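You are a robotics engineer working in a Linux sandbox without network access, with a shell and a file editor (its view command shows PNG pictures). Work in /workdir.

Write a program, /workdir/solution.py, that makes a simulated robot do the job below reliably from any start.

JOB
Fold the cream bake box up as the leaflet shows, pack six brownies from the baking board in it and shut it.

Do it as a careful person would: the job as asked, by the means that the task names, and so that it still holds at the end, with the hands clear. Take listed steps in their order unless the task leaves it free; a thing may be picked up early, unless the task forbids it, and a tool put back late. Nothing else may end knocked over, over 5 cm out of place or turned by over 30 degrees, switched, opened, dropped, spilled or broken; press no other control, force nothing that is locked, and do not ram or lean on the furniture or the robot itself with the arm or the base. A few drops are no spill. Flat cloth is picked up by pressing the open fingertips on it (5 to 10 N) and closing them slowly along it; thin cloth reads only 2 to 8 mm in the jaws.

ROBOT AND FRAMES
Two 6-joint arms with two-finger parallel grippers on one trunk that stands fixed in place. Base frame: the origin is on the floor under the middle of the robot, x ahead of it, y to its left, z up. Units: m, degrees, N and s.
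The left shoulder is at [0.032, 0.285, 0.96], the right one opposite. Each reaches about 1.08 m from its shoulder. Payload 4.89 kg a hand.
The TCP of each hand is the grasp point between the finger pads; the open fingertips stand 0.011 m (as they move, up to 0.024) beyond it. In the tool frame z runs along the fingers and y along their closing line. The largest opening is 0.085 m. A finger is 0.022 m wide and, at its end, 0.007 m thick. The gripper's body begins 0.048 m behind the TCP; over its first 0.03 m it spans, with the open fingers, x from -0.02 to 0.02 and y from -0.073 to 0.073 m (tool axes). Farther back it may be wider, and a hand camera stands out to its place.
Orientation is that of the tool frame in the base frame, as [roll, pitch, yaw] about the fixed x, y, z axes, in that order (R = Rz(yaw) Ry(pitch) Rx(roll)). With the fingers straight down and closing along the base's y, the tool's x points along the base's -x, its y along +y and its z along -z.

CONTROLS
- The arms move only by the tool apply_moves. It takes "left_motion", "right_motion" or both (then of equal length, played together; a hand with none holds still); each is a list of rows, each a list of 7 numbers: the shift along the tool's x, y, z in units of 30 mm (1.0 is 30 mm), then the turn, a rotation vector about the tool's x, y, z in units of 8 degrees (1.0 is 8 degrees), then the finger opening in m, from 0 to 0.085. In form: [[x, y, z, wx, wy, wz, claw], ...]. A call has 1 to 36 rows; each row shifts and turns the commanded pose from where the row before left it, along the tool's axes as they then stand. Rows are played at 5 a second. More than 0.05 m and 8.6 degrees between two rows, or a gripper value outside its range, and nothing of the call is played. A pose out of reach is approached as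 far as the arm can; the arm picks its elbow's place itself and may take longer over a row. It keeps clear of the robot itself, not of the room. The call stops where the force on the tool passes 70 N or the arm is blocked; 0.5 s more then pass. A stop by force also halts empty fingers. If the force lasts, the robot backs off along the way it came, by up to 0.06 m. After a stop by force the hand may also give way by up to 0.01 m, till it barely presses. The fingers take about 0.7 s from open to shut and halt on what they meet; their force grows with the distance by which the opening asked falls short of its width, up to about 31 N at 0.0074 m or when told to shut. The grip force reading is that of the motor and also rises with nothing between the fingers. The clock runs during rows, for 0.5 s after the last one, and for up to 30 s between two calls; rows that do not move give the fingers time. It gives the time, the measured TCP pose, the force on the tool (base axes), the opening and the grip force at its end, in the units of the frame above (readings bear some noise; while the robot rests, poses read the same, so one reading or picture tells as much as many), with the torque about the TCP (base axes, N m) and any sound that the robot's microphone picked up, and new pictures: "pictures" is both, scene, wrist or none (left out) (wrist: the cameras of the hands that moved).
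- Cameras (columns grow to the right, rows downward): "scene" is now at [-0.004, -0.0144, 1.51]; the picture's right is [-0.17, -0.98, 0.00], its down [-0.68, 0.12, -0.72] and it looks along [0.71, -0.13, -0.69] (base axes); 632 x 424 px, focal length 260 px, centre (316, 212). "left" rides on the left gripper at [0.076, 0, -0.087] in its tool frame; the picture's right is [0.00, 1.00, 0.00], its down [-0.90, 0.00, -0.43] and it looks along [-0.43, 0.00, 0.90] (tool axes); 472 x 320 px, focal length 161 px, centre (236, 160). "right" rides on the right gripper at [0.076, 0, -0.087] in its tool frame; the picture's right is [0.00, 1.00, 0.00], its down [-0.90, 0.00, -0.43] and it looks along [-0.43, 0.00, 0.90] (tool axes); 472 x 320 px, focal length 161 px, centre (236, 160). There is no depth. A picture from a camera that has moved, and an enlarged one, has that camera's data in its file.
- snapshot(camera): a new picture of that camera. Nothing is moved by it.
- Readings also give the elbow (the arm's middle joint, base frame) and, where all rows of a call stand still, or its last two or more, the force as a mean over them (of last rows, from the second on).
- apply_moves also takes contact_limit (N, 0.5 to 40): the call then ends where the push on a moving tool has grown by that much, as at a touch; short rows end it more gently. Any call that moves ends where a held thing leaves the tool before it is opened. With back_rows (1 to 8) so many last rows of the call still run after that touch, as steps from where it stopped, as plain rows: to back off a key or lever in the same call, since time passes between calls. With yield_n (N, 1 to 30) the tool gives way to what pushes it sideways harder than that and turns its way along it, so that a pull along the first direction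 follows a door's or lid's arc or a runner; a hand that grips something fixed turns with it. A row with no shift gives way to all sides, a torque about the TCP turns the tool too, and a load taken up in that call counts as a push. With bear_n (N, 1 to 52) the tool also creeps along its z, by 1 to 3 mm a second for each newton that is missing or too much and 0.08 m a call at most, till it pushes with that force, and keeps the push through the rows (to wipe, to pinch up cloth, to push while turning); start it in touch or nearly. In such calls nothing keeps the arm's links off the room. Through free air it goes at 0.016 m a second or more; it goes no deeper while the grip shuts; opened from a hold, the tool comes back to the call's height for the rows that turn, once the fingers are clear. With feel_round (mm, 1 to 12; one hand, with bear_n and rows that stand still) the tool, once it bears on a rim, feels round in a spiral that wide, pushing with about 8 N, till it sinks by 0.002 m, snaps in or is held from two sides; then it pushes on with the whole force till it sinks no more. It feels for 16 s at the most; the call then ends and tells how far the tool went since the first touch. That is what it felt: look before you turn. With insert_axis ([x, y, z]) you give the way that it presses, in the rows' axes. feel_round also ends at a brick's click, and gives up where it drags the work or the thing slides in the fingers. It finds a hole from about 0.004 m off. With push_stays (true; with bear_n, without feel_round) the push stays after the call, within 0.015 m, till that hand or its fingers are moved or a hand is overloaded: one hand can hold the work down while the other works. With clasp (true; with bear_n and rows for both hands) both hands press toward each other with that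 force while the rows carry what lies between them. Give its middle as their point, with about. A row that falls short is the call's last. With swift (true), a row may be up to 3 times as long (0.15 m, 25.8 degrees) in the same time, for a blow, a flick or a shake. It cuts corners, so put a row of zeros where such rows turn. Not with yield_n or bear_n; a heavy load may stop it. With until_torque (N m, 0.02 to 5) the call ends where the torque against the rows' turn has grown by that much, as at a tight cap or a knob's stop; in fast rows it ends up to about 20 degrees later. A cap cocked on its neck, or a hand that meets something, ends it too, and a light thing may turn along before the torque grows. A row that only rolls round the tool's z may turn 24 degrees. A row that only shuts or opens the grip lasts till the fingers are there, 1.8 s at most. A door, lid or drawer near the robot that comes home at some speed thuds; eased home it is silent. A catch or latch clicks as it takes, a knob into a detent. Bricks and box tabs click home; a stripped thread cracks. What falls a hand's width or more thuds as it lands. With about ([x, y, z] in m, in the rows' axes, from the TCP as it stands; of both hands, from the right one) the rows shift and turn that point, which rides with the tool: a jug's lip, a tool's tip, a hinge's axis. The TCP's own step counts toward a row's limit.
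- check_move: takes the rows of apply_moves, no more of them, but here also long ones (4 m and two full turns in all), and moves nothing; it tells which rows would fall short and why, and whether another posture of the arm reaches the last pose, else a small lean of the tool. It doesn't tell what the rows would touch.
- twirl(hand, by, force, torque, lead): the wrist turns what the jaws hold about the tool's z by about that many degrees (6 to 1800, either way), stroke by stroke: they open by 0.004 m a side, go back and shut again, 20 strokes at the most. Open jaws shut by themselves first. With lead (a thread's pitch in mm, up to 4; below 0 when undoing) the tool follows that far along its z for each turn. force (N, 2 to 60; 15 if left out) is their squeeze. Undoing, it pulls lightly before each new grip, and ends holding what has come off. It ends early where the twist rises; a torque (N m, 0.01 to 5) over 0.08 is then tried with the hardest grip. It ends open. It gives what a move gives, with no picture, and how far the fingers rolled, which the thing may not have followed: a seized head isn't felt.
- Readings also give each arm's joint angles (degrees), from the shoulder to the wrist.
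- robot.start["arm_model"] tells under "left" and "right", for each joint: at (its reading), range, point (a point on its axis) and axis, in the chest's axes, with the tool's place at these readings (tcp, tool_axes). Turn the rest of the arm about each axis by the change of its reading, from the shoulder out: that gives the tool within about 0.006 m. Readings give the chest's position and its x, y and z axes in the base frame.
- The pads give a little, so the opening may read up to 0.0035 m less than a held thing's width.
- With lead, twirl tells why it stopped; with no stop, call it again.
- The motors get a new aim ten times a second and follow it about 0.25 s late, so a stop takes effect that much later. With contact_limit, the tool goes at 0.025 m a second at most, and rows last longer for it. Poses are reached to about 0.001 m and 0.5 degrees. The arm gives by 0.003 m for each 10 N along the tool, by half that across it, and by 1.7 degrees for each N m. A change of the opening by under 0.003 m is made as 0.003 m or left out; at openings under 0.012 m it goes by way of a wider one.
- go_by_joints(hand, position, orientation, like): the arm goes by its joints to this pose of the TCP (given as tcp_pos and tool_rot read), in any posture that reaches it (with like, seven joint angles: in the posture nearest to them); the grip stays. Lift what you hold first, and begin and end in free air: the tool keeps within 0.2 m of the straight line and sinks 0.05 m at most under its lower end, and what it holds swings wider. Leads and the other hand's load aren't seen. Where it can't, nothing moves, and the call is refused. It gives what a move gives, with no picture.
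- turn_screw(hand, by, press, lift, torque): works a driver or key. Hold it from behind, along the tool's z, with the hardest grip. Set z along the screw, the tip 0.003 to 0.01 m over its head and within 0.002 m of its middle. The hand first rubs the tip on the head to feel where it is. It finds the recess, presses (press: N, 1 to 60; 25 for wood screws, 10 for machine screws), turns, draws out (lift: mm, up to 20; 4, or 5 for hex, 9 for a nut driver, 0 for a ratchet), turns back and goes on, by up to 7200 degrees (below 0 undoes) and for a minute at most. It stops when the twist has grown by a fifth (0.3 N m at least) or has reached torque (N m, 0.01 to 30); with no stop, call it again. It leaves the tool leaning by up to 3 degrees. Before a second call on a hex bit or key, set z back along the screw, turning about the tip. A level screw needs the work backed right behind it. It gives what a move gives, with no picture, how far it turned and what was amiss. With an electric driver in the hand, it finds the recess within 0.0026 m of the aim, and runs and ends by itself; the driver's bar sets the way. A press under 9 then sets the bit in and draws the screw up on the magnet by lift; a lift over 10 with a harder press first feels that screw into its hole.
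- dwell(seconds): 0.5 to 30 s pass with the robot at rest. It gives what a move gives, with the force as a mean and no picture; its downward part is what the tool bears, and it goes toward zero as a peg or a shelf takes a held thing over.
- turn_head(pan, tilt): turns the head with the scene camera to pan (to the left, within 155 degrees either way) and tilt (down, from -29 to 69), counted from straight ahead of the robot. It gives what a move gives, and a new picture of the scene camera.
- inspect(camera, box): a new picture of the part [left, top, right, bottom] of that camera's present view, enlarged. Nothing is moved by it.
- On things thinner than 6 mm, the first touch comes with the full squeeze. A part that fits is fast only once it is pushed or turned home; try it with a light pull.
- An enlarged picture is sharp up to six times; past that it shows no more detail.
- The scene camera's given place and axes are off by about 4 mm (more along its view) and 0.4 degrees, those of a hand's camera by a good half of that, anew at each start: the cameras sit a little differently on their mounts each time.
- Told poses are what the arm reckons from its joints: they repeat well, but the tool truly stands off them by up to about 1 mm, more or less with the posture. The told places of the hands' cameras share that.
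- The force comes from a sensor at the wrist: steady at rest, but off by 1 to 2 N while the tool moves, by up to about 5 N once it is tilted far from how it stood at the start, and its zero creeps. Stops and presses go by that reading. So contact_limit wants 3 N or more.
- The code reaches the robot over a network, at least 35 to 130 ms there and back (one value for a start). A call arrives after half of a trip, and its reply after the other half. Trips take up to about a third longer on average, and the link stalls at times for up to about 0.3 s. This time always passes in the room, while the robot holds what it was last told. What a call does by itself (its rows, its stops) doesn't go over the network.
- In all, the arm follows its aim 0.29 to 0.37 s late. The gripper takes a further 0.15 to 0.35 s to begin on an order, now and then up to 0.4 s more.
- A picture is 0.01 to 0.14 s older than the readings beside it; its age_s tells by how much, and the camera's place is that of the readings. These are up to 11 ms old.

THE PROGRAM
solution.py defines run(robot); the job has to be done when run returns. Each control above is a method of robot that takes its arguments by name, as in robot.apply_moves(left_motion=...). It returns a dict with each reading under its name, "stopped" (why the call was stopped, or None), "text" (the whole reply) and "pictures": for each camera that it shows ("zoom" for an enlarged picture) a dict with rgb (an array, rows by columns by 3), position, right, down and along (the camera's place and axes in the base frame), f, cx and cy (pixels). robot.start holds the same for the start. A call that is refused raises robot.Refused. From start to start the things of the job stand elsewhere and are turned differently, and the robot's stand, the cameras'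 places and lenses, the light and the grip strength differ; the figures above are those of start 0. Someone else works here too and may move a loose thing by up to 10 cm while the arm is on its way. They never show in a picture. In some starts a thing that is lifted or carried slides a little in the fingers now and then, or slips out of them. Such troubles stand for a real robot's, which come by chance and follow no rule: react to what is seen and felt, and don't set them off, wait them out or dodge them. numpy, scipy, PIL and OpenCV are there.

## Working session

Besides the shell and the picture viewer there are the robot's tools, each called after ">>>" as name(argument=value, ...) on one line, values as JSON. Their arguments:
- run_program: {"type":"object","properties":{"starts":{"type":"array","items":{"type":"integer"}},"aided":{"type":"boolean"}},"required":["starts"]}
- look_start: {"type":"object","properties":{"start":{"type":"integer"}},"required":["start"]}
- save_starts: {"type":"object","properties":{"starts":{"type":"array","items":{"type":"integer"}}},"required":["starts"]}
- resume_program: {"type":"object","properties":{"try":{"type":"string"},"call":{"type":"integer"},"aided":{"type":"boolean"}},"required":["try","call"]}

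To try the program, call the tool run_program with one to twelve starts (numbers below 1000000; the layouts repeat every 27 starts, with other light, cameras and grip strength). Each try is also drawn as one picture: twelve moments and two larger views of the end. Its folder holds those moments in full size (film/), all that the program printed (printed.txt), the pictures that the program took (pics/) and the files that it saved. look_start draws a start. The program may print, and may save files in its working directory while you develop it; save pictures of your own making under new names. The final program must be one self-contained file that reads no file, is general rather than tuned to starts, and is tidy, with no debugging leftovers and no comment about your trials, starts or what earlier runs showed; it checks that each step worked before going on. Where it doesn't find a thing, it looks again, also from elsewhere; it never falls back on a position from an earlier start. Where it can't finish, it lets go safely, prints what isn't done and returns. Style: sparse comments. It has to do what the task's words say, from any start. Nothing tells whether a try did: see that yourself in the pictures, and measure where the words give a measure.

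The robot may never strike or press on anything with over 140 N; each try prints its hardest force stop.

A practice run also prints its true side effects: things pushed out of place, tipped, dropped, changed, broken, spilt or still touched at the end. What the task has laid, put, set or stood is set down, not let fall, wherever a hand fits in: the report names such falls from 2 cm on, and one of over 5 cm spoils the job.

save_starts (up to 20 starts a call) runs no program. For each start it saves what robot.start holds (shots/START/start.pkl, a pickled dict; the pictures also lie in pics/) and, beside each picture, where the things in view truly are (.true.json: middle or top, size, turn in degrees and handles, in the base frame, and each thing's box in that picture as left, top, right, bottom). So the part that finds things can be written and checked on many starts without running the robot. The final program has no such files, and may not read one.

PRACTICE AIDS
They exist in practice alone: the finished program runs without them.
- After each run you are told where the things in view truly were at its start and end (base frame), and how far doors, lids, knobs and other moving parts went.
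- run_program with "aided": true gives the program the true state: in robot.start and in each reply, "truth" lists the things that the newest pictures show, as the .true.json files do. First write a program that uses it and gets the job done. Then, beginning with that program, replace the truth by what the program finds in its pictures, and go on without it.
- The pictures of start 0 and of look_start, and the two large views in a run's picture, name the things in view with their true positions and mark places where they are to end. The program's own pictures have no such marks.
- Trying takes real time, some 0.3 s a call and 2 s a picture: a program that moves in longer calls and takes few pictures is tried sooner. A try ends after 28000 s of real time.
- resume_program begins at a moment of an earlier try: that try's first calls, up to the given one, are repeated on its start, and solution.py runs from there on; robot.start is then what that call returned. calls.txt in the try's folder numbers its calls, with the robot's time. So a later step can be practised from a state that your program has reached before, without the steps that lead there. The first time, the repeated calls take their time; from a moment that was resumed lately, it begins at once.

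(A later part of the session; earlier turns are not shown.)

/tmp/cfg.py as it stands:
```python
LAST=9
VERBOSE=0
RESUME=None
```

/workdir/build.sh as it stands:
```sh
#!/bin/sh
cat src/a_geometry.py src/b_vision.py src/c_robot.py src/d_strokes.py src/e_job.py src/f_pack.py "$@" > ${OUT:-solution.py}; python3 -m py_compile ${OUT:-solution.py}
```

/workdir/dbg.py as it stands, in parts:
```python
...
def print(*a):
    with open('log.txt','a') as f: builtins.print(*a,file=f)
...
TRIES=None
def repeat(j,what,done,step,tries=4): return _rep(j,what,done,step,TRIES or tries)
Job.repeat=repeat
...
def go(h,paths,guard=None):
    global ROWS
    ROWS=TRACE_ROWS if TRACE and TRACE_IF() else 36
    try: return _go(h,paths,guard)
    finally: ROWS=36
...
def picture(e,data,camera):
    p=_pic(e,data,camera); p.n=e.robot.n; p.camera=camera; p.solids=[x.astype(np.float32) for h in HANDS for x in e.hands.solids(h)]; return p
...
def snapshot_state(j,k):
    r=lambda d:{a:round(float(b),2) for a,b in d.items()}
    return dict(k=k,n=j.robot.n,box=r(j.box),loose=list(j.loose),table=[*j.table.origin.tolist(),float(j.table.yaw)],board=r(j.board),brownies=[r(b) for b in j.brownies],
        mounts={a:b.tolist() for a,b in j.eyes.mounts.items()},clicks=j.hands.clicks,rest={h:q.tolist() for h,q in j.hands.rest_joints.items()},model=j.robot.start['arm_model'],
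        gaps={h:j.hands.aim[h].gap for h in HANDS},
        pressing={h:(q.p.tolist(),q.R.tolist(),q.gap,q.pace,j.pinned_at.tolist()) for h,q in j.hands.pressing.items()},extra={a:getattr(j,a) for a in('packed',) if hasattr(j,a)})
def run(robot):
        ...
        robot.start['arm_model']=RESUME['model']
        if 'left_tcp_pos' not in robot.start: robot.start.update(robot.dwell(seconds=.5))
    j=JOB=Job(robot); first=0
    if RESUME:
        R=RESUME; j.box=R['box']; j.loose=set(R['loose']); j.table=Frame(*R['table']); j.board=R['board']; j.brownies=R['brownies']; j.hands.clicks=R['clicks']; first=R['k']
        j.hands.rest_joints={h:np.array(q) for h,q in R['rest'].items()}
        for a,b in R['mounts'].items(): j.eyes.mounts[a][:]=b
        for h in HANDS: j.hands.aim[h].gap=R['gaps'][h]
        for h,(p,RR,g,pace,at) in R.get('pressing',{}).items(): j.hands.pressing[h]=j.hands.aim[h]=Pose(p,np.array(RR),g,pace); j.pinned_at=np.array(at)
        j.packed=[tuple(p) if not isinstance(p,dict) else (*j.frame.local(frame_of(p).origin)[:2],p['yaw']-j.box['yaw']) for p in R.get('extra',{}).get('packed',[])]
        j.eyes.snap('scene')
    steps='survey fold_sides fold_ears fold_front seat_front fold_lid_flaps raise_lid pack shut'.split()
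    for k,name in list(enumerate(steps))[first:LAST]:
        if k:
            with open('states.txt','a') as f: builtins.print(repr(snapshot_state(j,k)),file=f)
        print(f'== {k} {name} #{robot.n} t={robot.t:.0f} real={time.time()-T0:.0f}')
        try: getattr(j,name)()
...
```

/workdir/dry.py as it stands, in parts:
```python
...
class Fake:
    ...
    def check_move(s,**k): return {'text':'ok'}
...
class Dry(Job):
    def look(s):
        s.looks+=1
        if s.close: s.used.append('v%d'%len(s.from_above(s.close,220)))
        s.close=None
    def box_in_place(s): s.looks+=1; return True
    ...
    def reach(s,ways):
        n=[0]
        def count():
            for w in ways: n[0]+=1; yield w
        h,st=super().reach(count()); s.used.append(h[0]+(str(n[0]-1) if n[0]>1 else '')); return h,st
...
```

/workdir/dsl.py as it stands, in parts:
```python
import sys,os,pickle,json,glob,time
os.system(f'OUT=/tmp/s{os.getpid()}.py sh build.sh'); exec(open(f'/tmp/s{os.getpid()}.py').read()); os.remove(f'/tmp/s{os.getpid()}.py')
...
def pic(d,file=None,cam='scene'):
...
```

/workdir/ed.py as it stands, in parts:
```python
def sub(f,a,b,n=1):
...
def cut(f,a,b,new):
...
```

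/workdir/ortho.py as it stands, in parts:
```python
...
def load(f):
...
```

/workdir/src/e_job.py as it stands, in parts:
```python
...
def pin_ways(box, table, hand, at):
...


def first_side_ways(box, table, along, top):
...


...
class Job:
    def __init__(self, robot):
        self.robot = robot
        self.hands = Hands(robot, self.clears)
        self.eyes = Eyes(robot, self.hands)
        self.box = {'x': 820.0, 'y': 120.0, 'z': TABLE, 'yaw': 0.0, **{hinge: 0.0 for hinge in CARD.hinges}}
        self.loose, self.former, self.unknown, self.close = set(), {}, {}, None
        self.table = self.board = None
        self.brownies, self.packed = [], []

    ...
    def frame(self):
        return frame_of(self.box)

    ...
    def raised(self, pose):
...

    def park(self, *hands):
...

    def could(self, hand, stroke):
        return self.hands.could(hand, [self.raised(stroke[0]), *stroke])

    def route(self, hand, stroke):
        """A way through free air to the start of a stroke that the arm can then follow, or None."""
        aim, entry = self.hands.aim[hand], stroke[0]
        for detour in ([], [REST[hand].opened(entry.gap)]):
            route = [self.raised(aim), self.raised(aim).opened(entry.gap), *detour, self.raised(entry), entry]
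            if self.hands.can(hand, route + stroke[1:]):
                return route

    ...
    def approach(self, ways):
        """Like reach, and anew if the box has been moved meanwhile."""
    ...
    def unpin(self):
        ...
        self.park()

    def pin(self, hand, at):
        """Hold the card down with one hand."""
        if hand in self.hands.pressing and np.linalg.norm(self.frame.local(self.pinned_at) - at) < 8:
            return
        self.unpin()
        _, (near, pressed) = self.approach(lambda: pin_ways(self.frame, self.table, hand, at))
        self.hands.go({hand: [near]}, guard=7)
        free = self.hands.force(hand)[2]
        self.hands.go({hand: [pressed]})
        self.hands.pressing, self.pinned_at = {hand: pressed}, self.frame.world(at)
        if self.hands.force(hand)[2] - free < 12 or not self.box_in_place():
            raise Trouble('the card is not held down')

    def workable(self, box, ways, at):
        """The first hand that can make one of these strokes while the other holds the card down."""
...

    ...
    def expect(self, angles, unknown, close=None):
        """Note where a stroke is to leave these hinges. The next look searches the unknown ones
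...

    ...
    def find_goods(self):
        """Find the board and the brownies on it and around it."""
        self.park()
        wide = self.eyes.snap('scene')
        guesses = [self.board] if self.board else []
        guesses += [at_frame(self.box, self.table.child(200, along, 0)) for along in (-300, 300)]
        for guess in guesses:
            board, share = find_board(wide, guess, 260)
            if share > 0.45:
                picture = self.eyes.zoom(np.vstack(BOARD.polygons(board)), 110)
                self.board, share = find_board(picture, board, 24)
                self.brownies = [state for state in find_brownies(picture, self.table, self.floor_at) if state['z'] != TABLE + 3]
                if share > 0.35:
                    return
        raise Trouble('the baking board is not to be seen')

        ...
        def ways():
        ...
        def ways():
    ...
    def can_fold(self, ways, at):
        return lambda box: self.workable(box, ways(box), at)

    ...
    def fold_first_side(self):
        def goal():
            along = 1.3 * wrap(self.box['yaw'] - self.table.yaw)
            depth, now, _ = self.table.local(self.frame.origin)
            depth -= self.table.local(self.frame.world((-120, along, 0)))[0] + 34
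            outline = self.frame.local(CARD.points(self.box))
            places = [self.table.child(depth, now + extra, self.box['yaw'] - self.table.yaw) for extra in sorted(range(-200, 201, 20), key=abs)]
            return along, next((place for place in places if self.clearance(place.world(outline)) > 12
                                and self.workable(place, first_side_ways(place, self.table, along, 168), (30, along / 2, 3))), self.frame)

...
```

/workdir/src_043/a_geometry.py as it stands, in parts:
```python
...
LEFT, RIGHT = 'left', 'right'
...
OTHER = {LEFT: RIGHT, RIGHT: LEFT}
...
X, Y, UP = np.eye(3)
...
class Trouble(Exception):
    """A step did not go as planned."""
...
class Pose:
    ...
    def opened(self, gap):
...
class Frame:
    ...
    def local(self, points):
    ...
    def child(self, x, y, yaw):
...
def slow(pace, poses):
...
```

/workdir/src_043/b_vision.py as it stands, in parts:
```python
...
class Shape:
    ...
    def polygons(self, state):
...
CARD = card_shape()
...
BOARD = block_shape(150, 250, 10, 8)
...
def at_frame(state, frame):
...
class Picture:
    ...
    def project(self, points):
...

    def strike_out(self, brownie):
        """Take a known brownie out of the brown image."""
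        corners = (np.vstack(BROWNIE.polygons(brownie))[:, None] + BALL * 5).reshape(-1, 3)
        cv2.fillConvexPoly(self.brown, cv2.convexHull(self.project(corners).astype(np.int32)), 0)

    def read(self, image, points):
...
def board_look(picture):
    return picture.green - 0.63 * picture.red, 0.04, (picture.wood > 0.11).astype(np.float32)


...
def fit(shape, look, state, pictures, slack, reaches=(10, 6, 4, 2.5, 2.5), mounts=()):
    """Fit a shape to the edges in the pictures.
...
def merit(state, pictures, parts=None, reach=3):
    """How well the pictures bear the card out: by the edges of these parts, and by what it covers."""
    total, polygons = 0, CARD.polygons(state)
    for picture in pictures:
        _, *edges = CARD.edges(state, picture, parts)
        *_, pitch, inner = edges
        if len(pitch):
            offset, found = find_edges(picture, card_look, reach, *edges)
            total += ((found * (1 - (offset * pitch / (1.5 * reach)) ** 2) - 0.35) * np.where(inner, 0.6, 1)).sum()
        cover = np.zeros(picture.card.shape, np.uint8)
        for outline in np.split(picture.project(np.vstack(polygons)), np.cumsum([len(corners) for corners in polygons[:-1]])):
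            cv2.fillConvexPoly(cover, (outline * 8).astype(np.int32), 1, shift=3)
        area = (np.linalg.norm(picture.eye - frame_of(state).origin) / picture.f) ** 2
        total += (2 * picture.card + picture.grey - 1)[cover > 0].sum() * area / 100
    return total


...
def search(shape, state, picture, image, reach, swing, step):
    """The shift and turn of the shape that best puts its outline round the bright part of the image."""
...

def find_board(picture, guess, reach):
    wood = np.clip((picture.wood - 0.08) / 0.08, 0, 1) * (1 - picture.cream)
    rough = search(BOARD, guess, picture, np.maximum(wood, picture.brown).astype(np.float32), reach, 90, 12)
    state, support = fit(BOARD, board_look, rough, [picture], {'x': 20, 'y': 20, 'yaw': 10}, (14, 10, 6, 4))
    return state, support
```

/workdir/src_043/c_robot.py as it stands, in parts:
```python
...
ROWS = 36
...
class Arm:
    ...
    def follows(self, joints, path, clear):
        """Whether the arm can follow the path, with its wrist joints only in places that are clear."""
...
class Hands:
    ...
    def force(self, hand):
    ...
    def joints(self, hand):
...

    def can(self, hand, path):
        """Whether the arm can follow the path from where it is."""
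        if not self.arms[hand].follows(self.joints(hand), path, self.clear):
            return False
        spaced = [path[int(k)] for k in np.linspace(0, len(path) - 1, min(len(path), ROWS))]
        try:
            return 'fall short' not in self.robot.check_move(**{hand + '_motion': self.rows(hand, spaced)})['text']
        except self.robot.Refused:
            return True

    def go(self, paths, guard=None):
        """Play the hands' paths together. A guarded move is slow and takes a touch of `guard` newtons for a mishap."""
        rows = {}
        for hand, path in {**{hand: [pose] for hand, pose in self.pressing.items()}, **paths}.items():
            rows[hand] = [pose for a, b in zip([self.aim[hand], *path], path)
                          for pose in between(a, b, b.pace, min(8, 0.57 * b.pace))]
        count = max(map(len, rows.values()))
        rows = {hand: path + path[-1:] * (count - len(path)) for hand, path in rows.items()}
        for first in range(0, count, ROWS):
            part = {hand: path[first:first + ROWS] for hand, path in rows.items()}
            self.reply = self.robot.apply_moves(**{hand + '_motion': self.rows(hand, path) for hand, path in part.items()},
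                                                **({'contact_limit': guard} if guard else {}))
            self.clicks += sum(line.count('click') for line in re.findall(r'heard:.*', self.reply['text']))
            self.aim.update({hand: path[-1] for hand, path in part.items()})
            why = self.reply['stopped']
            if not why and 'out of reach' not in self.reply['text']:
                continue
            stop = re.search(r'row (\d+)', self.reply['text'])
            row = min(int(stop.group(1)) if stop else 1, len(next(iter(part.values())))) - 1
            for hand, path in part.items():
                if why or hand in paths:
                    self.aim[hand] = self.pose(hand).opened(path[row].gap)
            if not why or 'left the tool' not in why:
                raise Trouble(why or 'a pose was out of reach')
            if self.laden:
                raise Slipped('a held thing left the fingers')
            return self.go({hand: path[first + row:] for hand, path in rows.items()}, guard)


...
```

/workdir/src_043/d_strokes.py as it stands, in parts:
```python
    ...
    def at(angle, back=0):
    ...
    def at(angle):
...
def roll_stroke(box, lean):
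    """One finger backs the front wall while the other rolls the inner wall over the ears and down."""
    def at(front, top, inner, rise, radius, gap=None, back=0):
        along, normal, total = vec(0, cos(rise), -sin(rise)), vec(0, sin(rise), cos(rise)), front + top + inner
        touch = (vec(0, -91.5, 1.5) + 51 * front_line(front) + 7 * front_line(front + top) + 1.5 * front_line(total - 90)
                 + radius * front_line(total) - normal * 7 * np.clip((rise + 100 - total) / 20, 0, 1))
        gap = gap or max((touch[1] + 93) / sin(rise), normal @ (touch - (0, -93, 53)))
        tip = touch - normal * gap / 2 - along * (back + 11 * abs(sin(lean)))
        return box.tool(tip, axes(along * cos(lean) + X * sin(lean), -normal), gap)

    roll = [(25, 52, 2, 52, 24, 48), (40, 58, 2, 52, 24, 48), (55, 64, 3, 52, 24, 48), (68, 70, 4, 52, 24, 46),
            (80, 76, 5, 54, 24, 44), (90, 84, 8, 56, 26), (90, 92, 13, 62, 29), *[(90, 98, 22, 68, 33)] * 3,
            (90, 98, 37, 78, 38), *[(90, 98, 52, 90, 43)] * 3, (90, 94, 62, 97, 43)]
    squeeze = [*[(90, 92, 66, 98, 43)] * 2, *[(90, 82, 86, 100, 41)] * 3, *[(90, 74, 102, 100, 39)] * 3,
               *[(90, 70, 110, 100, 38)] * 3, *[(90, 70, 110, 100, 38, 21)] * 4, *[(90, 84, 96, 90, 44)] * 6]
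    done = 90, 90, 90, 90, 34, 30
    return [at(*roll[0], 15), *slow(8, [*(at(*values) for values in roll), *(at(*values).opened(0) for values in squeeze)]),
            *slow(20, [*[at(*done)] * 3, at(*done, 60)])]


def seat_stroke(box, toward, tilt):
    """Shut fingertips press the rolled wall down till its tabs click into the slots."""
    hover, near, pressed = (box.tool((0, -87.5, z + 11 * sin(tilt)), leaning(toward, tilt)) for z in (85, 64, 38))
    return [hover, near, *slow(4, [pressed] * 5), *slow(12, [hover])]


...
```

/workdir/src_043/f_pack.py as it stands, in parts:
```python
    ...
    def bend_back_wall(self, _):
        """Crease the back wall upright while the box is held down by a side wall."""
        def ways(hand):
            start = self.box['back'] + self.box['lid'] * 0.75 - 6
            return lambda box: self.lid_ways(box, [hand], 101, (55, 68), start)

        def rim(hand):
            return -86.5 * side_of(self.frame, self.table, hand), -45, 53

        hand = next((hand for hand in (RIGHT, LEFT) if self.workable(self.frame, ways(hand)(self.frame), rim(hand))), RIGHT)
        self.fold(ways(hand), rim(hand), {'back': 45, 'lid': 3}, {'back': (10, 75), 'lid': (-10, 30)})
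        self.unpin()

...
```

View /workdir/pics/m.png

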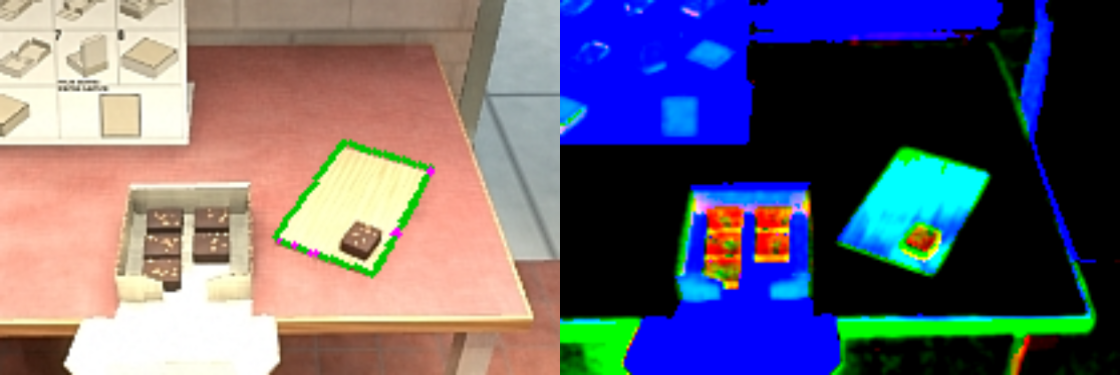

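```bash
cd /workdir; export OMP_NUM_THREADS=1; python3 - <<'EOF'
from ed import *
sub('b','''    def strike_out(self, brownie):''','''    def cover(self, polygons):
        """The pixels that these polygons cover."""
        mask = np.zeros(self.card.shape, np.uint8)
        for outline in np.split(self.project(np.vstack(polygons)), np.cumsum([len(corners) for corners in polygons[:-1]])):
            cv2.fillConvexPoly(mask, (outline * 8).astype(np.int32), 1, shift=3)
        return mask > 0

    def strike_out(self, brownie):''')
cut('b','        cover = np.zeros(picture.card.shape','        area = (np','')
sub('b','[cover > 0].sum()','[picture.cover(polygons)].sum()')
sub('b',"0.04, (picture.wood > 0.11).astype(np.float32)","0.04, np.maximum(picture.card, picture.wood > 0.11)")
import re
t=open('src/b_vision.py').read(); i=t.index('def find_board')
open('src/b_vision.py','w').write(t[:i]+'''def find_board(picture, guess, reach, box):
    """The baking board within reach of the guess, and the share of its edges that were found."""
    wood = np.maximum(np.clip((picture.wood - 0.075) / 0.06, 0, 1), picture.brown) * ~picture.cover(CARD.polygons(box))
    guesses = guess, search(BOARD, guess, picture, wood.astype(np.float32), reach, 90, 12)
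    return max((fit(BOARD, board_look, state, [picture], {'x': 20, 'y': 20, 'yaw': 10}, (14, 10, 6, 4)) for state in guesses),
               key=lambda result: result[1])


''')
sub('e','find_board(wide, guess, 260)','find_board(wide, guess, 260, self.box)')
sub('e','find_board(picture, board, 24)','find_board(picture, board, 24, self.box)')
# two-arm check
cut('c','    def can(self, hand, path):','    def go(self','''    def allowed(self, *turns):
        """Whether the robot finds no fault with these (hand, path) turns, made one after the other."""
        rows = {hand: [] for hand, _ in turns}
        for k, (hand, path) in enumerate(turns):
            room = (ROWS - len(rows[hand])) // (len(turns) - k)
            steps = self.rows(hand, [path[int(i)] for i in np.linspace(0, len(path) - 1, min(len(path), room))])
            for other in rows:
                rows[other] += steps if other == hand else [[0.0] * 6 + (rows[other] or steps)[-1][6:]] * len(steps)
        try:
            return 'fall short' not in self.robot.check_move(**{hand + '_motion': rows[hand] for hand in rows})['text']
        except self.robot.Refused:
            return True

    def can(self, hand, path):
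        """Whether the arm can follow the path from where it is."""
        return self.arms[hand].follows(self.joints(hand), path, self.clear) and self.allowed((hand, path))

''')
cut('e','    def could(self, hand, stroke):','    def route(','''    def from_air(self, stroke):
        return [self.raised(stroke[0]), *stroke]

    def could(self, hand, stroke):
        return self.hands.could(hand, self.from_air(stroke))

''')
cut('e','    def pin(self, hand, at):','    def repeat(','''    def teams(self, box, ways, at):
        """The ways for one hand to hold the card down at this place, each with a way for the other to make the fold."""
        for hand, stroke in ways(box):
            if self.could(hand, stroke):
                yield from ((pin, (hand, stroke)) for pin in pin_ways(box, self.table, OTHER[hand], at) if self.could(*pin))

    def pin(self, ways, at):
        """Hold the card down with one hand so that the other can fold it."""
        def pins():
            return (team[0] for team in self.teams(self.frame, ways, at)
                    if self.hands.allowed(*((hand, self.from_air(stroke)) for hand, stroke in team)))

        self.unpin()
        hand, (near, pressed) = self.approach(pins)
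        self.hands.go({hand: [near]}, guard=7)
        free = self.hands.force(hand)[2]
        self.hands.go({hand: [pressed]})
        self.hands.pressing, self.pinned_at = {hand: pressed}, at
        if self.hands.force(hand)[2] - free < 12 or not self.box_in_place():
            raise Trouble('the card is not held down')

    def fold(self, ways, at, *expected):
        """Make one stroke on the pinned card, then measure the hinges that it has moved."""
        def free_ways():
            return [(hand, stroke) for hand, stroke in ways(self.frame) if hand not in self.hands.pressing]

        if not (self.hands.pressing and self.pinned_at == at and any(self.route(*way) for way in free_ways())):
            self.pin(ways, at)
        hand, stroke = self.reach(free_ways())
        self.expect(*expected)
        self.hands.go({hand: stroke})
        self.park()
        self.look()

''')
sub('e',"return lambda box: self.workable(box, ways(box), at)","return lambda box: any(self.teams(box, ways, at))")
sub('e',"""and self.workable(place, first_side_ways(place, self.table, along, 168), (30, along / 2, 3))), self.frame)""",
 """and any(self.teams(place, lambda box: first_side_ways(box, self.table, along, 168), (30, along / 2, 3)))), self.frame)""")
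sub('f',"if self.workable(self.frame, ways(hand)(self.frame), rim(hand))), RIGHT)","if any(self.teams(self.frame, ways(hand), rim(hand)))), RIGHT)")
sub('e',"self.table = self.board = None","self.table = self.board = self.pinned_at = None")
sub('dbg.py',"j.pinned_at.tolist()","j.pinned_at")
sub('dbg.py',"j.pinned_at=np.array(at)","j.pinned_at=at if isinstance(at,tuple) else tuple(j.frame.local(at).round())")
# end of the roll
cut('d','    squeeze = [*[(90, 92, 66','\n\ndef seat_stroke','''    squeeze = [*[(90, 92, 66, 98, 43)] * 2, *[(90, 82, 86, 100, 41)] * 3, *[(90, 74, 102, 100, 39)] * 3,
               *[(90, 70, 110, 100, 38)] * 2, *[(90, 70, 110, 100, 38, 21)] * 2, *[(90, 70, 110, 100, 50, 21)] * 6,
               *[(90, 84, 96, 90, 47)] * 4]
    shut = [at(*values).opened(0) for values in squeeze]
    release = [shut[-1].opened(gap) for gap in (12, 12, 18, 30)]
    return [at(*roll[0], 15), *slow(8, [*(at(*values) for values in roll), *shut, *release]), *slow(20, [release[-1] + 75 * UP])]
''')
EOF
grep -n "workable" src/*.py; cat > /tmp/b.py <<'EOF'
exec(open('dsl.py').read())
from multiprocessing import Pool
def one(run):
    S=[eval(l) for l in open(run+'/states.txt')]; out=[]
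    fs=sorted(glob.glob(run+'/pics/*_scene.png'),key=lambda p:int(os.path.basename(p).split('_')[0]))
    D=pickle.load(open(run+'/dump.pkl','rb'))
    for f,st in ((fs[2],S[0]),(fs[-1],S[-1])):
        p=pic({'mounts':{'scene':np.array(st['mounts']['scene'])},'solids':[]},f); T=Frame(*st['table'])
        b,s=find_board(p,at_frame(st['box'],T.child(200,-300,0)),260,st['box']); e=np.hypot(b['x']-st['board']['x'],b['y']-st['board']['y'])
        out.append(f'{s:.2f}/{e:.0f}')
    return run[9:]+':'+' '.join(out)
with Pool(2) as P: print(P.map(one,sorted(glob.glob('runs/04[13]_start*[0-79]'))))
EOF
python3 /tmp/b.py; python3 dry.py 20 14 | cut -c1-330
```

```text
['start0:0.93/3 0.93/2', 'start1:0.95/2 0.94/2', 'start12:0.68/2 0.69/2', 'start14:0.69/0 0.69/1', 'start17:0.73/2 0.74/2', 'start20:0.73/2 0.71/2', 'start22:0.86/3 1.00/3', 'start3:0.84/3 0.83/3', 'start5:0.91/4 0.95/4', 'start1:0.91/1 0.98/2', 'start10:0.92/3 0.89/3', 'start11:0.77/2 0.75/4', 'start14:0.68/0 0.69/1', 'start20:0.73/2 0.72/2', 'start3:0.82/3 1.00/3', 'start4:0.70/1 0.97/3', 'start6:0.90/2 1.00/2', 'start7:0.95/3 0.95/4', 'start9:0.62/2 0.98/5']
20 |l r l1 @120 l l r|r l l l r r|r r r r v1|@80 l r1|@80 l l r r r l|l r|@60 l r12(33,-52) r12(-32,-53) r12(32,-0) r12(-32,-1) r12(32,52) r12(-33,51)|l r l r r l r2 v1 t=678 looks=74 cpu=4 
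14 |l r l @200 l l r|r l l l r r|r2 r l1 l1 r1 v1|@180 l r|@160 l r l l r r l|r l2|@160 l l12(33,-53) r12(-32,-53) l12(32,-0) r12(-32,-1) l12(33,52) r12(-33,52)|r l3 l r l r r1 v1 t=709 looks=78 cpu=5 sides:leaflet-33 e_lid:leaflet-49 shut:leaflet-34
```

```bash
cd /workdir && ls && wc -l src/*.py && cat build.sh dev.sh
```

```text
__pycache__
build.sh
data.py
dbg.py
dev.sh
dry.py
ds
dsl.py
e1.py
e10.py
e11.py
e12.py
e13.py
e14.py
e15.py
e16.py
e17.py
e18.py
e2.py
e3.py
e4.py
e5.py
e6.py
e7.py
e8.py
e9.py
ed.py
ev.py
ev2.py
ev3.py
ex.sh
geo.py
job.py
kin.py
last.sh
layouts.pkl
layouts.py
lg.sh
lib.py
lib0.py
mk.sh
mkds.py
mont.py
ortho.py
ov.py
pics
runs
shots
show_truth.py
solution.py
src
src_040
src_043
st.py
start0
summ.py
t1.py
t2.py
t3.py
t4.py
tab.py
v1.py
v2.py
v3.py
v4.py
  113 src/a_geometry.py
  438 src/b_vision.py
  176 src/c_robot.py
  172 src/d_strokes.py
  519 src/e_job.py
  209 src/f_pack.py
 1627 total
#!/bin/sh
cat src/a_geometry.py src/b_vision.py src/c_robot.py src/d_strokes.py src/e_job.py src/f_pack.py "$@" > ${OUT:-solution.py}; python3 -m py_compile ${OUT:-solution.py}
#!/bin/bash
# dev.sh LAST [run_dir stage]  -> solution.py with the development layer
R=None; [ -n "$2" ] && R=$(grep "^{'k': $3," $(find runs/$2 -name states.txt) | tail -1)
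printf "LAST=$1\nVERBOSE=${V:-1}\nRESUME=%s\n" "$R" > /tmp/cfg.py; echo "$X" >> /tmp/cfg.py
sh build.sh dbg.py /tmp/cfg.py; [ -n "$2" ] && echo "$R" | cut -c1-30; true
```

```bash
cd /workdir && cat src/a_geometry.py src/c_robot.py src/d_strokes.py
```

```text
"""Fold the bake box, pack six brownies in it and shut it. Lengths are in mm, angles in degrees."""
import functools
import itertools
import re

import cv2
import numpy as np
from scipy.spatial.transform import Rotation

LEFT, RIGHT = 'left', 'right'
HANDS = (LEFT, RIGHT)
OTHER = {LEFT: RIGHT, RIGHT: LEFT}
SIDE = {LEFT: 1, RIGHT: -1}
X, Y, UP = np.eye(3)
DOWN = np.diag([-1.0, 1.0, -1.0])


class Trouble(Exception):
    """A step did not go as planned."""


class Slipped(Trouble):
    """A held thing has left the fingers."""


def vec(*values):
    return np.array(values, float)


def unit(v):
    return np.asarray(v, float) / np.linalg.norm(v, axis=-1, keepdims=True)


def sin(angle):
    return np.sin(np.radians(angle))


def cos(angle):
    return np.cos(np.radians(angle))


def wrap(angle, period=360):
    return (angle + period / 2) % period - period / 2


def span(start, end, step):
    return np.linspace(start, end, int(abs(end - start) / step) + 2)[1:]


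def turn(axis, angle):
    x, y, z = axis
    k = np.array([[0, -z, y], [z, 0, -x], [-y, x, 0]]) / np.sqrt(x * x + y * y + z * z)
    return np.eye(3) + sin(angle) * k + (1 - cos(angle)) * k @ k


def axes(along, closing):
    z = unit(along)
    y = unit(closing - z * (z @ closing))
    return np.column_stack([np.cross(y, z), y, z])


def finger_reach(gap):
    """How far the fingertips stand beyond the TCP."""
    return np.sqrt(57.5 ** 2 - (gap / 2 - 5.5) ** 2) - 33


class Pose:
    """A tool pose with the finger gap, and the pace (mm a row) at which the hand goes there."""

    def __init__(self, p, R, gap, pace=45):
        self.p, self.R, self.gap, self.pace = np.asarray(p, float), R, float(gap), pace

    def __add__(self, shift):
        return Pose(self.p + shift, self.R, self.gap, self.pace)

    def opened(self, gap):
        return Pose(self.p, self.R, gap, self.pace)

    def rolled(self):
        return Pose(self.p, self.R * (-1, -1, 1), self.gap, self.pace)


class Frame:
    def __init__(self, x, y, z, yaw):
        self.origin, self.yaw, self.R = vec(x, y, z), yaw, turn(UP, yaw)

    def world(self, points):
        return self.origin + np.asarray(points, float) @ self.R.T

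    def local(self, points):
        return (np.asarray(points, float) - self.origin) @ self.R

    def child(self, x, y, yaw):
        return Frame(*self.world((x, y, 0)), self.yaw + yaw)

    def tool(self, tip, R, gap=0):
        """The pose that puts the fingertips at tip; tip and R are given in this frame."""
        R = self.R @ R
        return Pose(self.world(tip) - R[:, 2] * finger_reach(gap), R, gap)


def slow(pace, poses):
    return [Pose(pose.p, pose.R, pose.gap, pace) for pose in poses]


def between(a, b, step, angle):
    swing = Rotation.from_matrix(a.R.T @ b.R).as_rotvec()
    rows = max(np.linalg.norm(b.p - a.p) / step, np.degrees(np.linalg.norm(swing)) / angle)
    parts = np.linspace(0, 1, max(1, int(np.ceil(rows - 1e-6))) + 1)[1:]
    turns = Rotation.from_rotvec(np.outer(parts, swing)).as_matrix()
    return [Pose(a.p + (b.p - a.p) * t, a.R @ R, b.gap) for t, R in zip(parts, turns)]


# ---------------------------------------------------------------- arms and cameras

JOINTS = [0, 1, 3, 4, 5, 6]
ROWS = 36
HAND_CAMERA = vec(76, 0, -87)
REST = {LEFT: Pose((520, 580, 1020), DOWN, 0), RIGHT: Pose((500, -600, 1020), DOWN, 0)}
BALL = unit([(x, y, z) for x in (-1, 0, 1) for y in (-1, 0, 1) for z in (-1, 0, 1) if x or y or z])


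class Arm:
    """One arm's kinematics, with a margin at the ends of its joints."""

    def __init__(self, model, chest):
        self.zero = vec(*model['at'])[JOINTS]
        self.limits = np.array(model['range'])[JOINTS] + np.outer([5, 5, 16, 5, 5, 7], [1, -1])
        self.points = (np.array(model['point'])[JOINTS] + chest) * 1000
        self.axes = unit(np.array(model['axis'])[JOINTS])
        self.tcp = (vec(*model['tcp']) + chest) * 1000
        self.tool = Rotation.from_matrix(np.transpose(model['tool_axes'])).as_matrix()

    def forward(self, joints):
        R, shift, points, directions = np.eye(3), np.zeros(3), [], []
        turns = Rotation.from_rotvec(self.axes * (joints - self.zero)[:, None], degrees=True).as_matrix()
        for point, axis, step in zip(self.points, self.axes, turns):
            points.append(R @ point + shift)
            directions.append(R @ axis)
            R = R @ step
            shift = points[-1] - R @ point
        return R @ self.tcp + shift, R @ self.tool, np.array(points), np.array(directions)

    def follows(self, joints, path, clear):
        """Whether the arm can follow the path, with its wrist joints only in places that are clear."""
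        last, wrists = Pose(*self.forward(joints)[:2], 0), []
        for goal in path:
            for pose in between(last, goal, 60, 15):
                for _ in range(12):
                    p, R, points, directions = self.forward(joints)
                    miss = np.r_[(pose.p - p) / 300, Rotation.from_matrix(pose.R @ R.T).as_rotvec()]
                    if np.abs(miss).max() < 3e-3:
                        break
                    slope = np.vstack([np.cross(directions, p - points).T / 300, directions.T])
                    step = slope.T @ np.linalg.solve(slope @ slope.T + 1e-4 * np.eye(6), miss)
                    joints = np.clip(joints + np.degrees(step) * min(1, 0.4 / np.abs(step).max()), *self.limits.T)
                else:
                    return False
                wrists += list(points[3:5])
            last = goal
        return clear(np.array(wrists))


def finger_solids(pose):
    """Corner points of convex solids that cover a gripper's fingers and their links."""
    half, tip = pose.gap / 2, finger_reach(pose.gap)
    fingers = [(12, half - 1, half + 8, tip + 1), (12, half - 1, half + 15, tip - 38)]
    links = [(20, half - 4, half + 18, tip - 38), (20, 0, half / 2 + 56, -66), (20, 0, 45, -76)]
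    return [np.array([(s * x, side * y, z) for x, *ys, z in levels for y in ys for s in (-1, 1)]) @ pose.R.T + pose.p
            for levels in (fingers, links) for side in (-1, 1)]


def hand_gap(pose, points):
    """Roughly how far the points keep from the gripper and its camera."""
    local = (points - pose.p) @ pose.R
    back, levels = finger_reach(pose.gap) - local[:, 2], (0, 37, 38, 51, 87)
    width = np.interp(back, levels, (11, 11, 20, 20, 20))
    thickness = np.interp(back, levels, vec(7, 13, 18, 32, 61) + pose.gap / 2 * vec(1, 1, 1, 0.85, 0.3))
    gripper = np.max([np.abs(local[:, 0]) - width, np.abs(local[:, 1]) - thickness, -back], axis=0)
    return min(gripper.min(), np.linalg.norm(local - HAND_CAMERA, axis=1).min() - 28)


class Hands:
    def __init__(self, robot, clear):
        self.robot, self.reply, self.clear = robot, robot.start, clear
        self.arms = {hand: Arm(robot.start['arm_model'][hand], robot.start['chest position']) for hand in HANDS}
        self.aim = {hand: self.pose(hand) for hand in HANDS}
        self.rest_joints = {}
        self.pressing = {}
        self.laden = None
        self.clicks = 0

    def pose(self, hand):
        R = Rotation.from_euler('xyz', self.reply[hand + '_tool_rot'], degrees=True).as_matrix()
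        return Pose(vec(*self.reply[hand + '_tcp_pos']) * 1000, R, np.clip(self.reply[hand + '_finger_gap'] * 1000, 0, 85))

    def force(self, hand):
        return vec(*self.reply[hand + '_wrist_force'])

    def joints(self, hand):
        return vec(*self.reply[hand + '_joint angles'])[JOINTS]

    def solids(self, hand):
        pose, points = self.pose(hand), self.arms[hand].forward(self.joints(hand))[2]
        palm, stalk, lens = pose.p + np.array([(0, 0, -110), (30, 0, -95), (85, 0, -100)]) @ pose.R.T
        limbs = [(*points[2:4], 55), (*points[3:5], 62), (*points[4:6], 62), (points[5], palm, 48), (stalk, lens, 28)]
        return finger_solids(pose) + [np.vstack([a + BALL * radius, b + BALL * radius]) for a, b, radius in limbs]

    def rows(self, hand, path):
        rows = []
        for a, b in zip([self.aim[hand], *path], path):
            swing = Rotation.from_matrix(a.R.T @ b.R).as_rotvec(degrees=True)
            rows.append([float(value) for value in (*a.R.T @ (b.p - a.p) / 30, *swing / 8, b.gap / 1000)])
        return rows

    def could(self, hand, path):
        """Whether the arm could follow the path from its rest pose."""
        return self.arms[hand].follows(self.rest_joints[hand], path, self.clear)

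    def allowed(self, *turns):
        """Whether the robot finds no fault with these (hand, path) turns, made one after the other."""
        rows = {hand: [] for hand, _ in turns}
        for k, (hand, path) in enumerate(turns):
            room = (ROWS - len(rows[hand])) // (len(turns) - k)
            steps = self.rows(hand, [path[int(i)] for i in np.linspace(0, len(path) - 1, min(len(path), room))])
            for other in rows:
                rows[other] += steps if other == hand else [[0.0] * 6 + (rows[other] or steps)[-1][6:]] * len(steps)
        try:
            return 'fall short' not in self.robot.check_move(**{hand + '_motion': rows[hand] for hand in rows})['text']
        except self.robot.Refused:
            return True

    def can(self, hand, path):
        """Whether the arm can follow the path from where it is."""
        return self.arms[hand].follows(self.joints(hand), path, self.clear) and self.allowed((hand, path))

    def go(self, paths, guard=None):
        """Play the hands' paths together. A guarded move is slow and takes a touch of `guard` newtons for a mishap."""
        rows = {}
        for hand, path in {**{hand: [pose] for hand, pose in self.pressing.items()}, **paths}.items():
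            rows[hand] = [pose for a, b in zip([self.aim[hand], *path], path)
                          for pose in between(a, b, b.pace, min(8, 0.57 * b.pace))]
        count = max(map(len, rows.values()))
        rows = {hand: path + path[-1:] * (count - len(path)) for hand, path in rows.items()}
        for first in range(0, count, ROWS):
            part = {hand: path[first:first + ROWS] for hand, path in rows.items()}
            self.reply = self.robot.apply_moves(**{hand + '_motion': self.rows(hand, path) for hand, path in part.items()},
                                                **({'contact_limit': guard} if guard else {}))
            self.clicks += sum(line.count('click') for line in re.findall(r'heard:.*', self.reply['text']))
            self.aim.update({hand: path[-1] for hand, path in part.items()})
            why = self.reply['stopped']
            if not why and 'out of reach' not in self.reply['text']:
                continue
            stop = re.search(r'row (\d+)', self.reply['text'])
            row = min(int(stop.group(1)) if stop else 1, len(next(iter(part.values())))) - 1
            for hand, path in part.items():
                if why or hand in paths:
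                    self.aim[hand] = self.pose(hand).opened(path[row].gap)
            if not why or 'left the tool' not in why:
                raise Trouble(why or 'a pose was out of reach')
            if self.laden:
                raise Slipped('a held thing left the fingers')
            return self.go({hand: path[first + row:] for hand, path in rows.items()}, guard)


class Eyes:
    def __init__(self, robot, hands):
        self.robot, self.hands = robot, hands
        self.mounts = {camera: np.zeros(6) for camera in ('scene', *HANDS)}
        self.wide = None

    def picture(self, data, camera):
        return Picture(data, self.mounts[camera], [solid for hand in HANDS for solid in self.hands.solids(hand)])

    def snap(self, camera):
        picture = self.picture(self.robot.snapshot(camera=camera)['pictures'][camera], camera)
        if camera == 'scene':
            self.wide = picture
        return picture

    def zoom(self, points, margin):
        """The scene camera's enlarged view of these points and margin mm around them."""
        pixels = self.wide.project(points[:, None] + BALL * margin).reshape(-1, 2)
        low = np.clip(pixels.min(0), 0, self.wide.size - 20)
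        high = np.clip(pixels.max(0), low + 20, self.wide.size)
        reply = self.robot.inspect(camera='scene', box=[int(value) for value in (*low, *high)])
        return self.picture(reply['pictures']['zoom'], 'scene')


# ---------------------------------------------------------------- strokes
# A stroke is a list of poses for one hand, laid out in the box's frame. Its first pose is in free air.
# Card springs back to about half of its fold, so every crease is bent far past its final angle.

def leaning(toward, tilt):
    return axes(-(toward * sin(tilt) + UP * cos(tilt)), np.cross(UP, toward))


def slanted(out, rise):
    """The tool that points in from the side `out`, `rise` degrees above level, and its upper face's normal."""
    normal = UP * cos(rise) - out * sin(rise)
    return axes(-(out * cos(rise) + UP * sin(rise)), normal), normal


def press_stroke(box, at, toward, tilt, gap, depth):
    """Hover, nearly touch, press down on the card with both fingertips."""
    hover, near, pressed = (box.tool(at + UP * (z + 11 * sin(tilt)), leaning(toward, tilt), gap) for z in (72, 6, -depth))
    return [hover, near, *slow(9, [pressed])]


def crease_stroke(box, hinge, out, length, top, rows, rise=42, start=-10):
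    """Shut fingers slide under an overhanging panel, lift it and bend it over to `top`."""
    R, normal = slanted(out, rise)

    def at(angle, back=0):
        along, under = out * cos(angle) + UP * sin(angle), out * sin(angle) - UP * cos(angle)
        if angle <= rise:
            tip = length * along + 14 * R[:, 2] - 7 * normal
        else:
            tip = (length - 14) * along - 6 * np.clip(3 * cos(angle - rise), -1, 1) * normal
        return box.tool(vec(*hinge, 1.5) + tip + 1.5 * under - back * R[:, 2], R)

    bend = [at(start), *map(at, span(start, top, 9)), *[at(top)] * rows]
    return [at(start, 40), *slow(14, bend), *slow(25, [*map(at, span(top, top / 3, 14)), at(top / 3, 35)])]


def lift_stroke(box, hinge, out, side, rise, edge, radius, top, rows, rest):
    """Shut fingers come from the side under an overhanging panel and swing it up to `top`."""
    R, _ = slanted(side, rise)
    finger = np.array([R @ (x, y * (7 + t / 6), -t) for x in (-11, 11) for y in (-1, 1) for t in range(0, 40, 2)])
    finger = finger[finger @ side <= 16]

    def at(angle):
        along, under = out * cos(angle) + UP * sin(angle), out * sin(angle) - UP * cos(angle)
        return box.tool(vec(*hinge, 1.5) + side * (edge - 16) + along * radius + under * (1.5 - (finger @ under).min()), R)

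    low, step, away = -np.degrees(7 / radius) - 2, min(12, np.degrees(18 / radius)), box.R @ side * 70
    swing = [at(low), *map(at, span(low, top, step)), *[at(top)] * rows, *map(at, span(top, rest - 10, step))]
    return [at(low) + away, *slow(18, swing), at(rest - 10) + away]


def ear_stroke(box, s, t):
    """The open jaws sweep an ear in, then squeeze it against its side wall, which they leave upright."""
    def at(depth, along, height=20, gap=50, angle=88):
        up, inward = vec(s * cos(angle), 0, sin(angle)), vec(-s * sin(angle), 0, cos(angle))
        return box.tool(vec(s * 86.5, t * 88.1, 1.5) + inward * depth + t * Y * along + up * height, axes(-up, inward), gap)

    sweep = [at(33 * sin(a) - 1.5 * cos(a) - 11 * np.clip((100 - a) / 20, 0, 1) - 25, 33 * cos(a) + 1.5 * sin(a) + 11)
             for a in span(-30, 125, 14)]
    squeeze = [at(2, -24), *[at(2, -24, 20, 10, 93)] * 5, at(4, -24, 65, 13, 93)]
    return [at(-72, 40, 70), *slow(14, [at(-72, 40), *sweep, *squeeze])]


def front_line(angle):
    return vec(0, -cos(angle), sin(angle))


def twist_stroke(box, front, lean):
    """Loose jaws over the inner wall twist a crease into the wall's top."""
    def at(wall, angle, gap, beyond):
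        tip = vec(0, -91.5, 1.5) + 51 * front_line(wall) + (beyond + 11 * abs(sin(lean))) * front_line(angle)
        return box.tool(tip, axes(X * sin(lean) - front_line(angle) * cos(lean), -front_line(angle + 90)), gap)

    take = [(front, front, 60, 20), *[(front, front, 8, 20)] * 3, (44, 44, 8, 20), (44, 44, 8, -2)]
    twist = [(42, 60, 8, -2), (39, 75, 8, -1), (36, 90, 8, 1), (32, 105, 8, 3), (29, 120, 8, 3), *[(26, 133, 8, 3)] * 17]
    leave = [(30, 115, 8, 5), (35, 98, 30, 8), (35, 98, 50, 20), (35, 98, 50, 75)]
    return [at(front, front, 60, 72), *(pose for pace, part in ((14, take), (10, twist), (14, leave))
                                        for pose in slow(pace, [at(*values) for values in part]))]


def roll_stroke(box, lean):
    """One finger backs the front wall while the other rolls the inner wall over the ears and down."""
    def at(front, top, inner, rise, radius, gap=None, back=0):
        along, normal, total = vec(0, cos(rise), -sin(rise)), vec(0, sin(rise), cos(rise)), front + top + inner
        touch = (vec(0, -91.5, 1.5) + 51 * front_line(front) + 7 * front_line(front + top) + 1.5 * front_line(total - 90)
                 + radius * front_line(total) - normal * 7 * np.clip((rise + 100 - total) / 20, 0, 1))
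        gap = gap or max((touch[1] + 93) / sin(rise), normal @ (touch - (0, -93, 53)))
        tip = touch - normal * gap / 2 - along * (back + 11 * abs(sin(lean)))
        return box.tool(tip, axes(along * cos(lean) + X * sin(lean), -normal), gap)

    roll = [(25, 52, 2, 52, 24, 48), (40, 58, 2, 52, 24, 48), (55, 64, 3, 52, 24, 48), (68, 70, 4, 52, 24, 46),
            (80, 76, 5, 54, 24, 44), (90, 84, 8, 56, 26), (90, 92, 13, 62, 29), *[(90, 98, 22, 68, 33)] * 3,
            (90, 98, 37, 78, 38), *[(90, 98, 52, 90, 43)] * 3, (90, 94, 62, 97, 43)]
    squeeze = [*[(90, 92, 66, 98, 43)] * 2, *[(90, 82, 86, 100, 41)] * 3, *[(90, 74, 102, 100, 39)] * 3,
               *[(90, 70, 110, 100, 38)] * 2, *[(90, 70, 110, 100, 38, 21)] * 2, *[(90, 70, 110, 100, 50, 21)] * 6,
               *[(90, 84, 96, 90, 47)] * 4]
    shut = [at(*values).opened(0) for values in squeeze]
    release = [shut[-1].opened(gap) for gap in (12, 12, 18, 30)]
    return [at(*roll[0], 15), *slow(8, [*(at(*values) for values in roll), *shut, *release]), *slow(20, [release[-1] + 75 * UP])]


def seat_stroke(box, toward, tilt):
    """Shut fingertips press the rolled wall down till its tabs click into the slots."""
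    hover, near, pressed = (box.tool((0, -87.5, z + 11 * sin(tilt)), leaning(toward, tilt)) for z in (85, 64, 38))
    return [hover, near, *slow(4, [pressed] * 5), *slow(12, [hover])]


def squeeze_stroke(box, along, lean):
    """The jaws squeeze the rolled wall flat at its foot and draw it down."""
    def at(height, gap):
        return box.tool((along, -87.5, height + 11 * abs(sin(lean))), axes(X * sin(lean) - UP * cos(lean), Y), gap)

    return [at(85, 44), at(15, 44), *slow(3, [*[at(15, 0)] * 2, *[at(5, 0)] * 5, at(12, 0), at(12, 40)]), at(85, 40)]


def wall_grip(box, s, along, lean, gap, height=23):
    return box.tool((s * 86.5, along, 1.5 + height + 11 * abs(sin(lean))), axes(-UP, X) @ turn(Y, lean), gap)


def brownie_grip(spot, lean, gap):
    """The jaws across a brownie that stands at spot, closing along the spot's y."""
    return spot.tool((8 * sin(lean), 0, 9 + 10 * abs(sin(lean))), turn(Y, -lean) @ DOWN, gap)


def lid_point(back, lid, along):
    return vec(0, 91.5 + 51.2 * cos(back) + along * cos(back + lid), 1.5 + 51.2 * sin(back) + along * sin(back + lid))


def wing_stroke(box, s, back, lid, wing):
    """Upright shut fingers push a wing in by its edge, then their tips draw the lid over by it."""
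    def at(back, lid, out, depth=29, tilt=25):
        R = axes(-vec(s * sin(tilt), 0, cos(tilt)), -s * Y)
        inside = vec(0, -sin(back + lid), cos(back + lid))
        return box.tool(lid_point(back, lid, 122) + inside * depth + s * X * (83.6 + out) + 11 * R[:, 0], R)

    def edge(angle, away=0):
        return at(back, lid, 42 * cos(angle) + away, 42 * sin(angle) - 13, 25 * np.clip((angle - 70) / 20, 0, 1))

    press = [*map(edge, span(wing - 8, 80, 8)), at(back, lid, -3)]
    swing = [at(angle, lid + (angle - back) / 8, -3) for angle in span(back, 90, 5)]
    swing += [at(90, angle, -3) for angle in span(lid + (90 - back) / 8, 66, 6)]
    leave = [at(90, 66, away) + away / 2 * UP for away in (3, 6, 12, 40)]
    return [edge(wing, 20), *slow(6, press), *slow(12, swing), *slow(10, leave)]


def poke(box, point, normal, along):
    """Shut fingers that point along `along` and just touch the plane through point."""
    R = axes(along, UP)
    return box.tool(point + normal * (11 * abs(R[:, 0] @ normal) + 7 * abs(R[:, 1] @ normal)), R)


def push_stroke(box, s, lid):
    """Shut fingertips push the lid down from this angle till it is home."""
    def at(angle, away=0):
        outside = vec(0, cos(angle), sin(angle))
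        return poke(box, lid_point(90, angle, 135) + outside * (1.5 + away) + s * 15 * X, outside, -vec(s * 0.55, 0.35, 0.75))

    return [at(lid, 30), *slow(8, map(at, (lid - 4, 70, 73, 76, 79, 83, 87, 91, 94)))]


def steer_stroke(box, s, lean, flap):
    """Shut fingertips bend the lid's flap inward and follow it down to the front wall."""
    def at(lid, angle, away=0):
        outside, along = vec(0, cos(lid + angle), sin(lid + angle)), vec(0, -sin(lid + angle), cos(lid + angle))
        point = lid_point(90, lid, 172.8) + 17 * along + outside * (1.5 + away) + s * 40 * X
        return poke(box, point, outside, -vec(s * 0.67, -lean, 0.67))

    aside = box.R @ vec(s * 80, 0, 25)
    return [at(70, flap, 15) + aside, at(70, flap, 15), *slow(8, [at(70, flap, 3), *(at(lid, 106) for lid in (70, 73, 76, 79))]),
            *slow(12, [at(79, 106, 15), at(79, 106, 15) + aside])]
```

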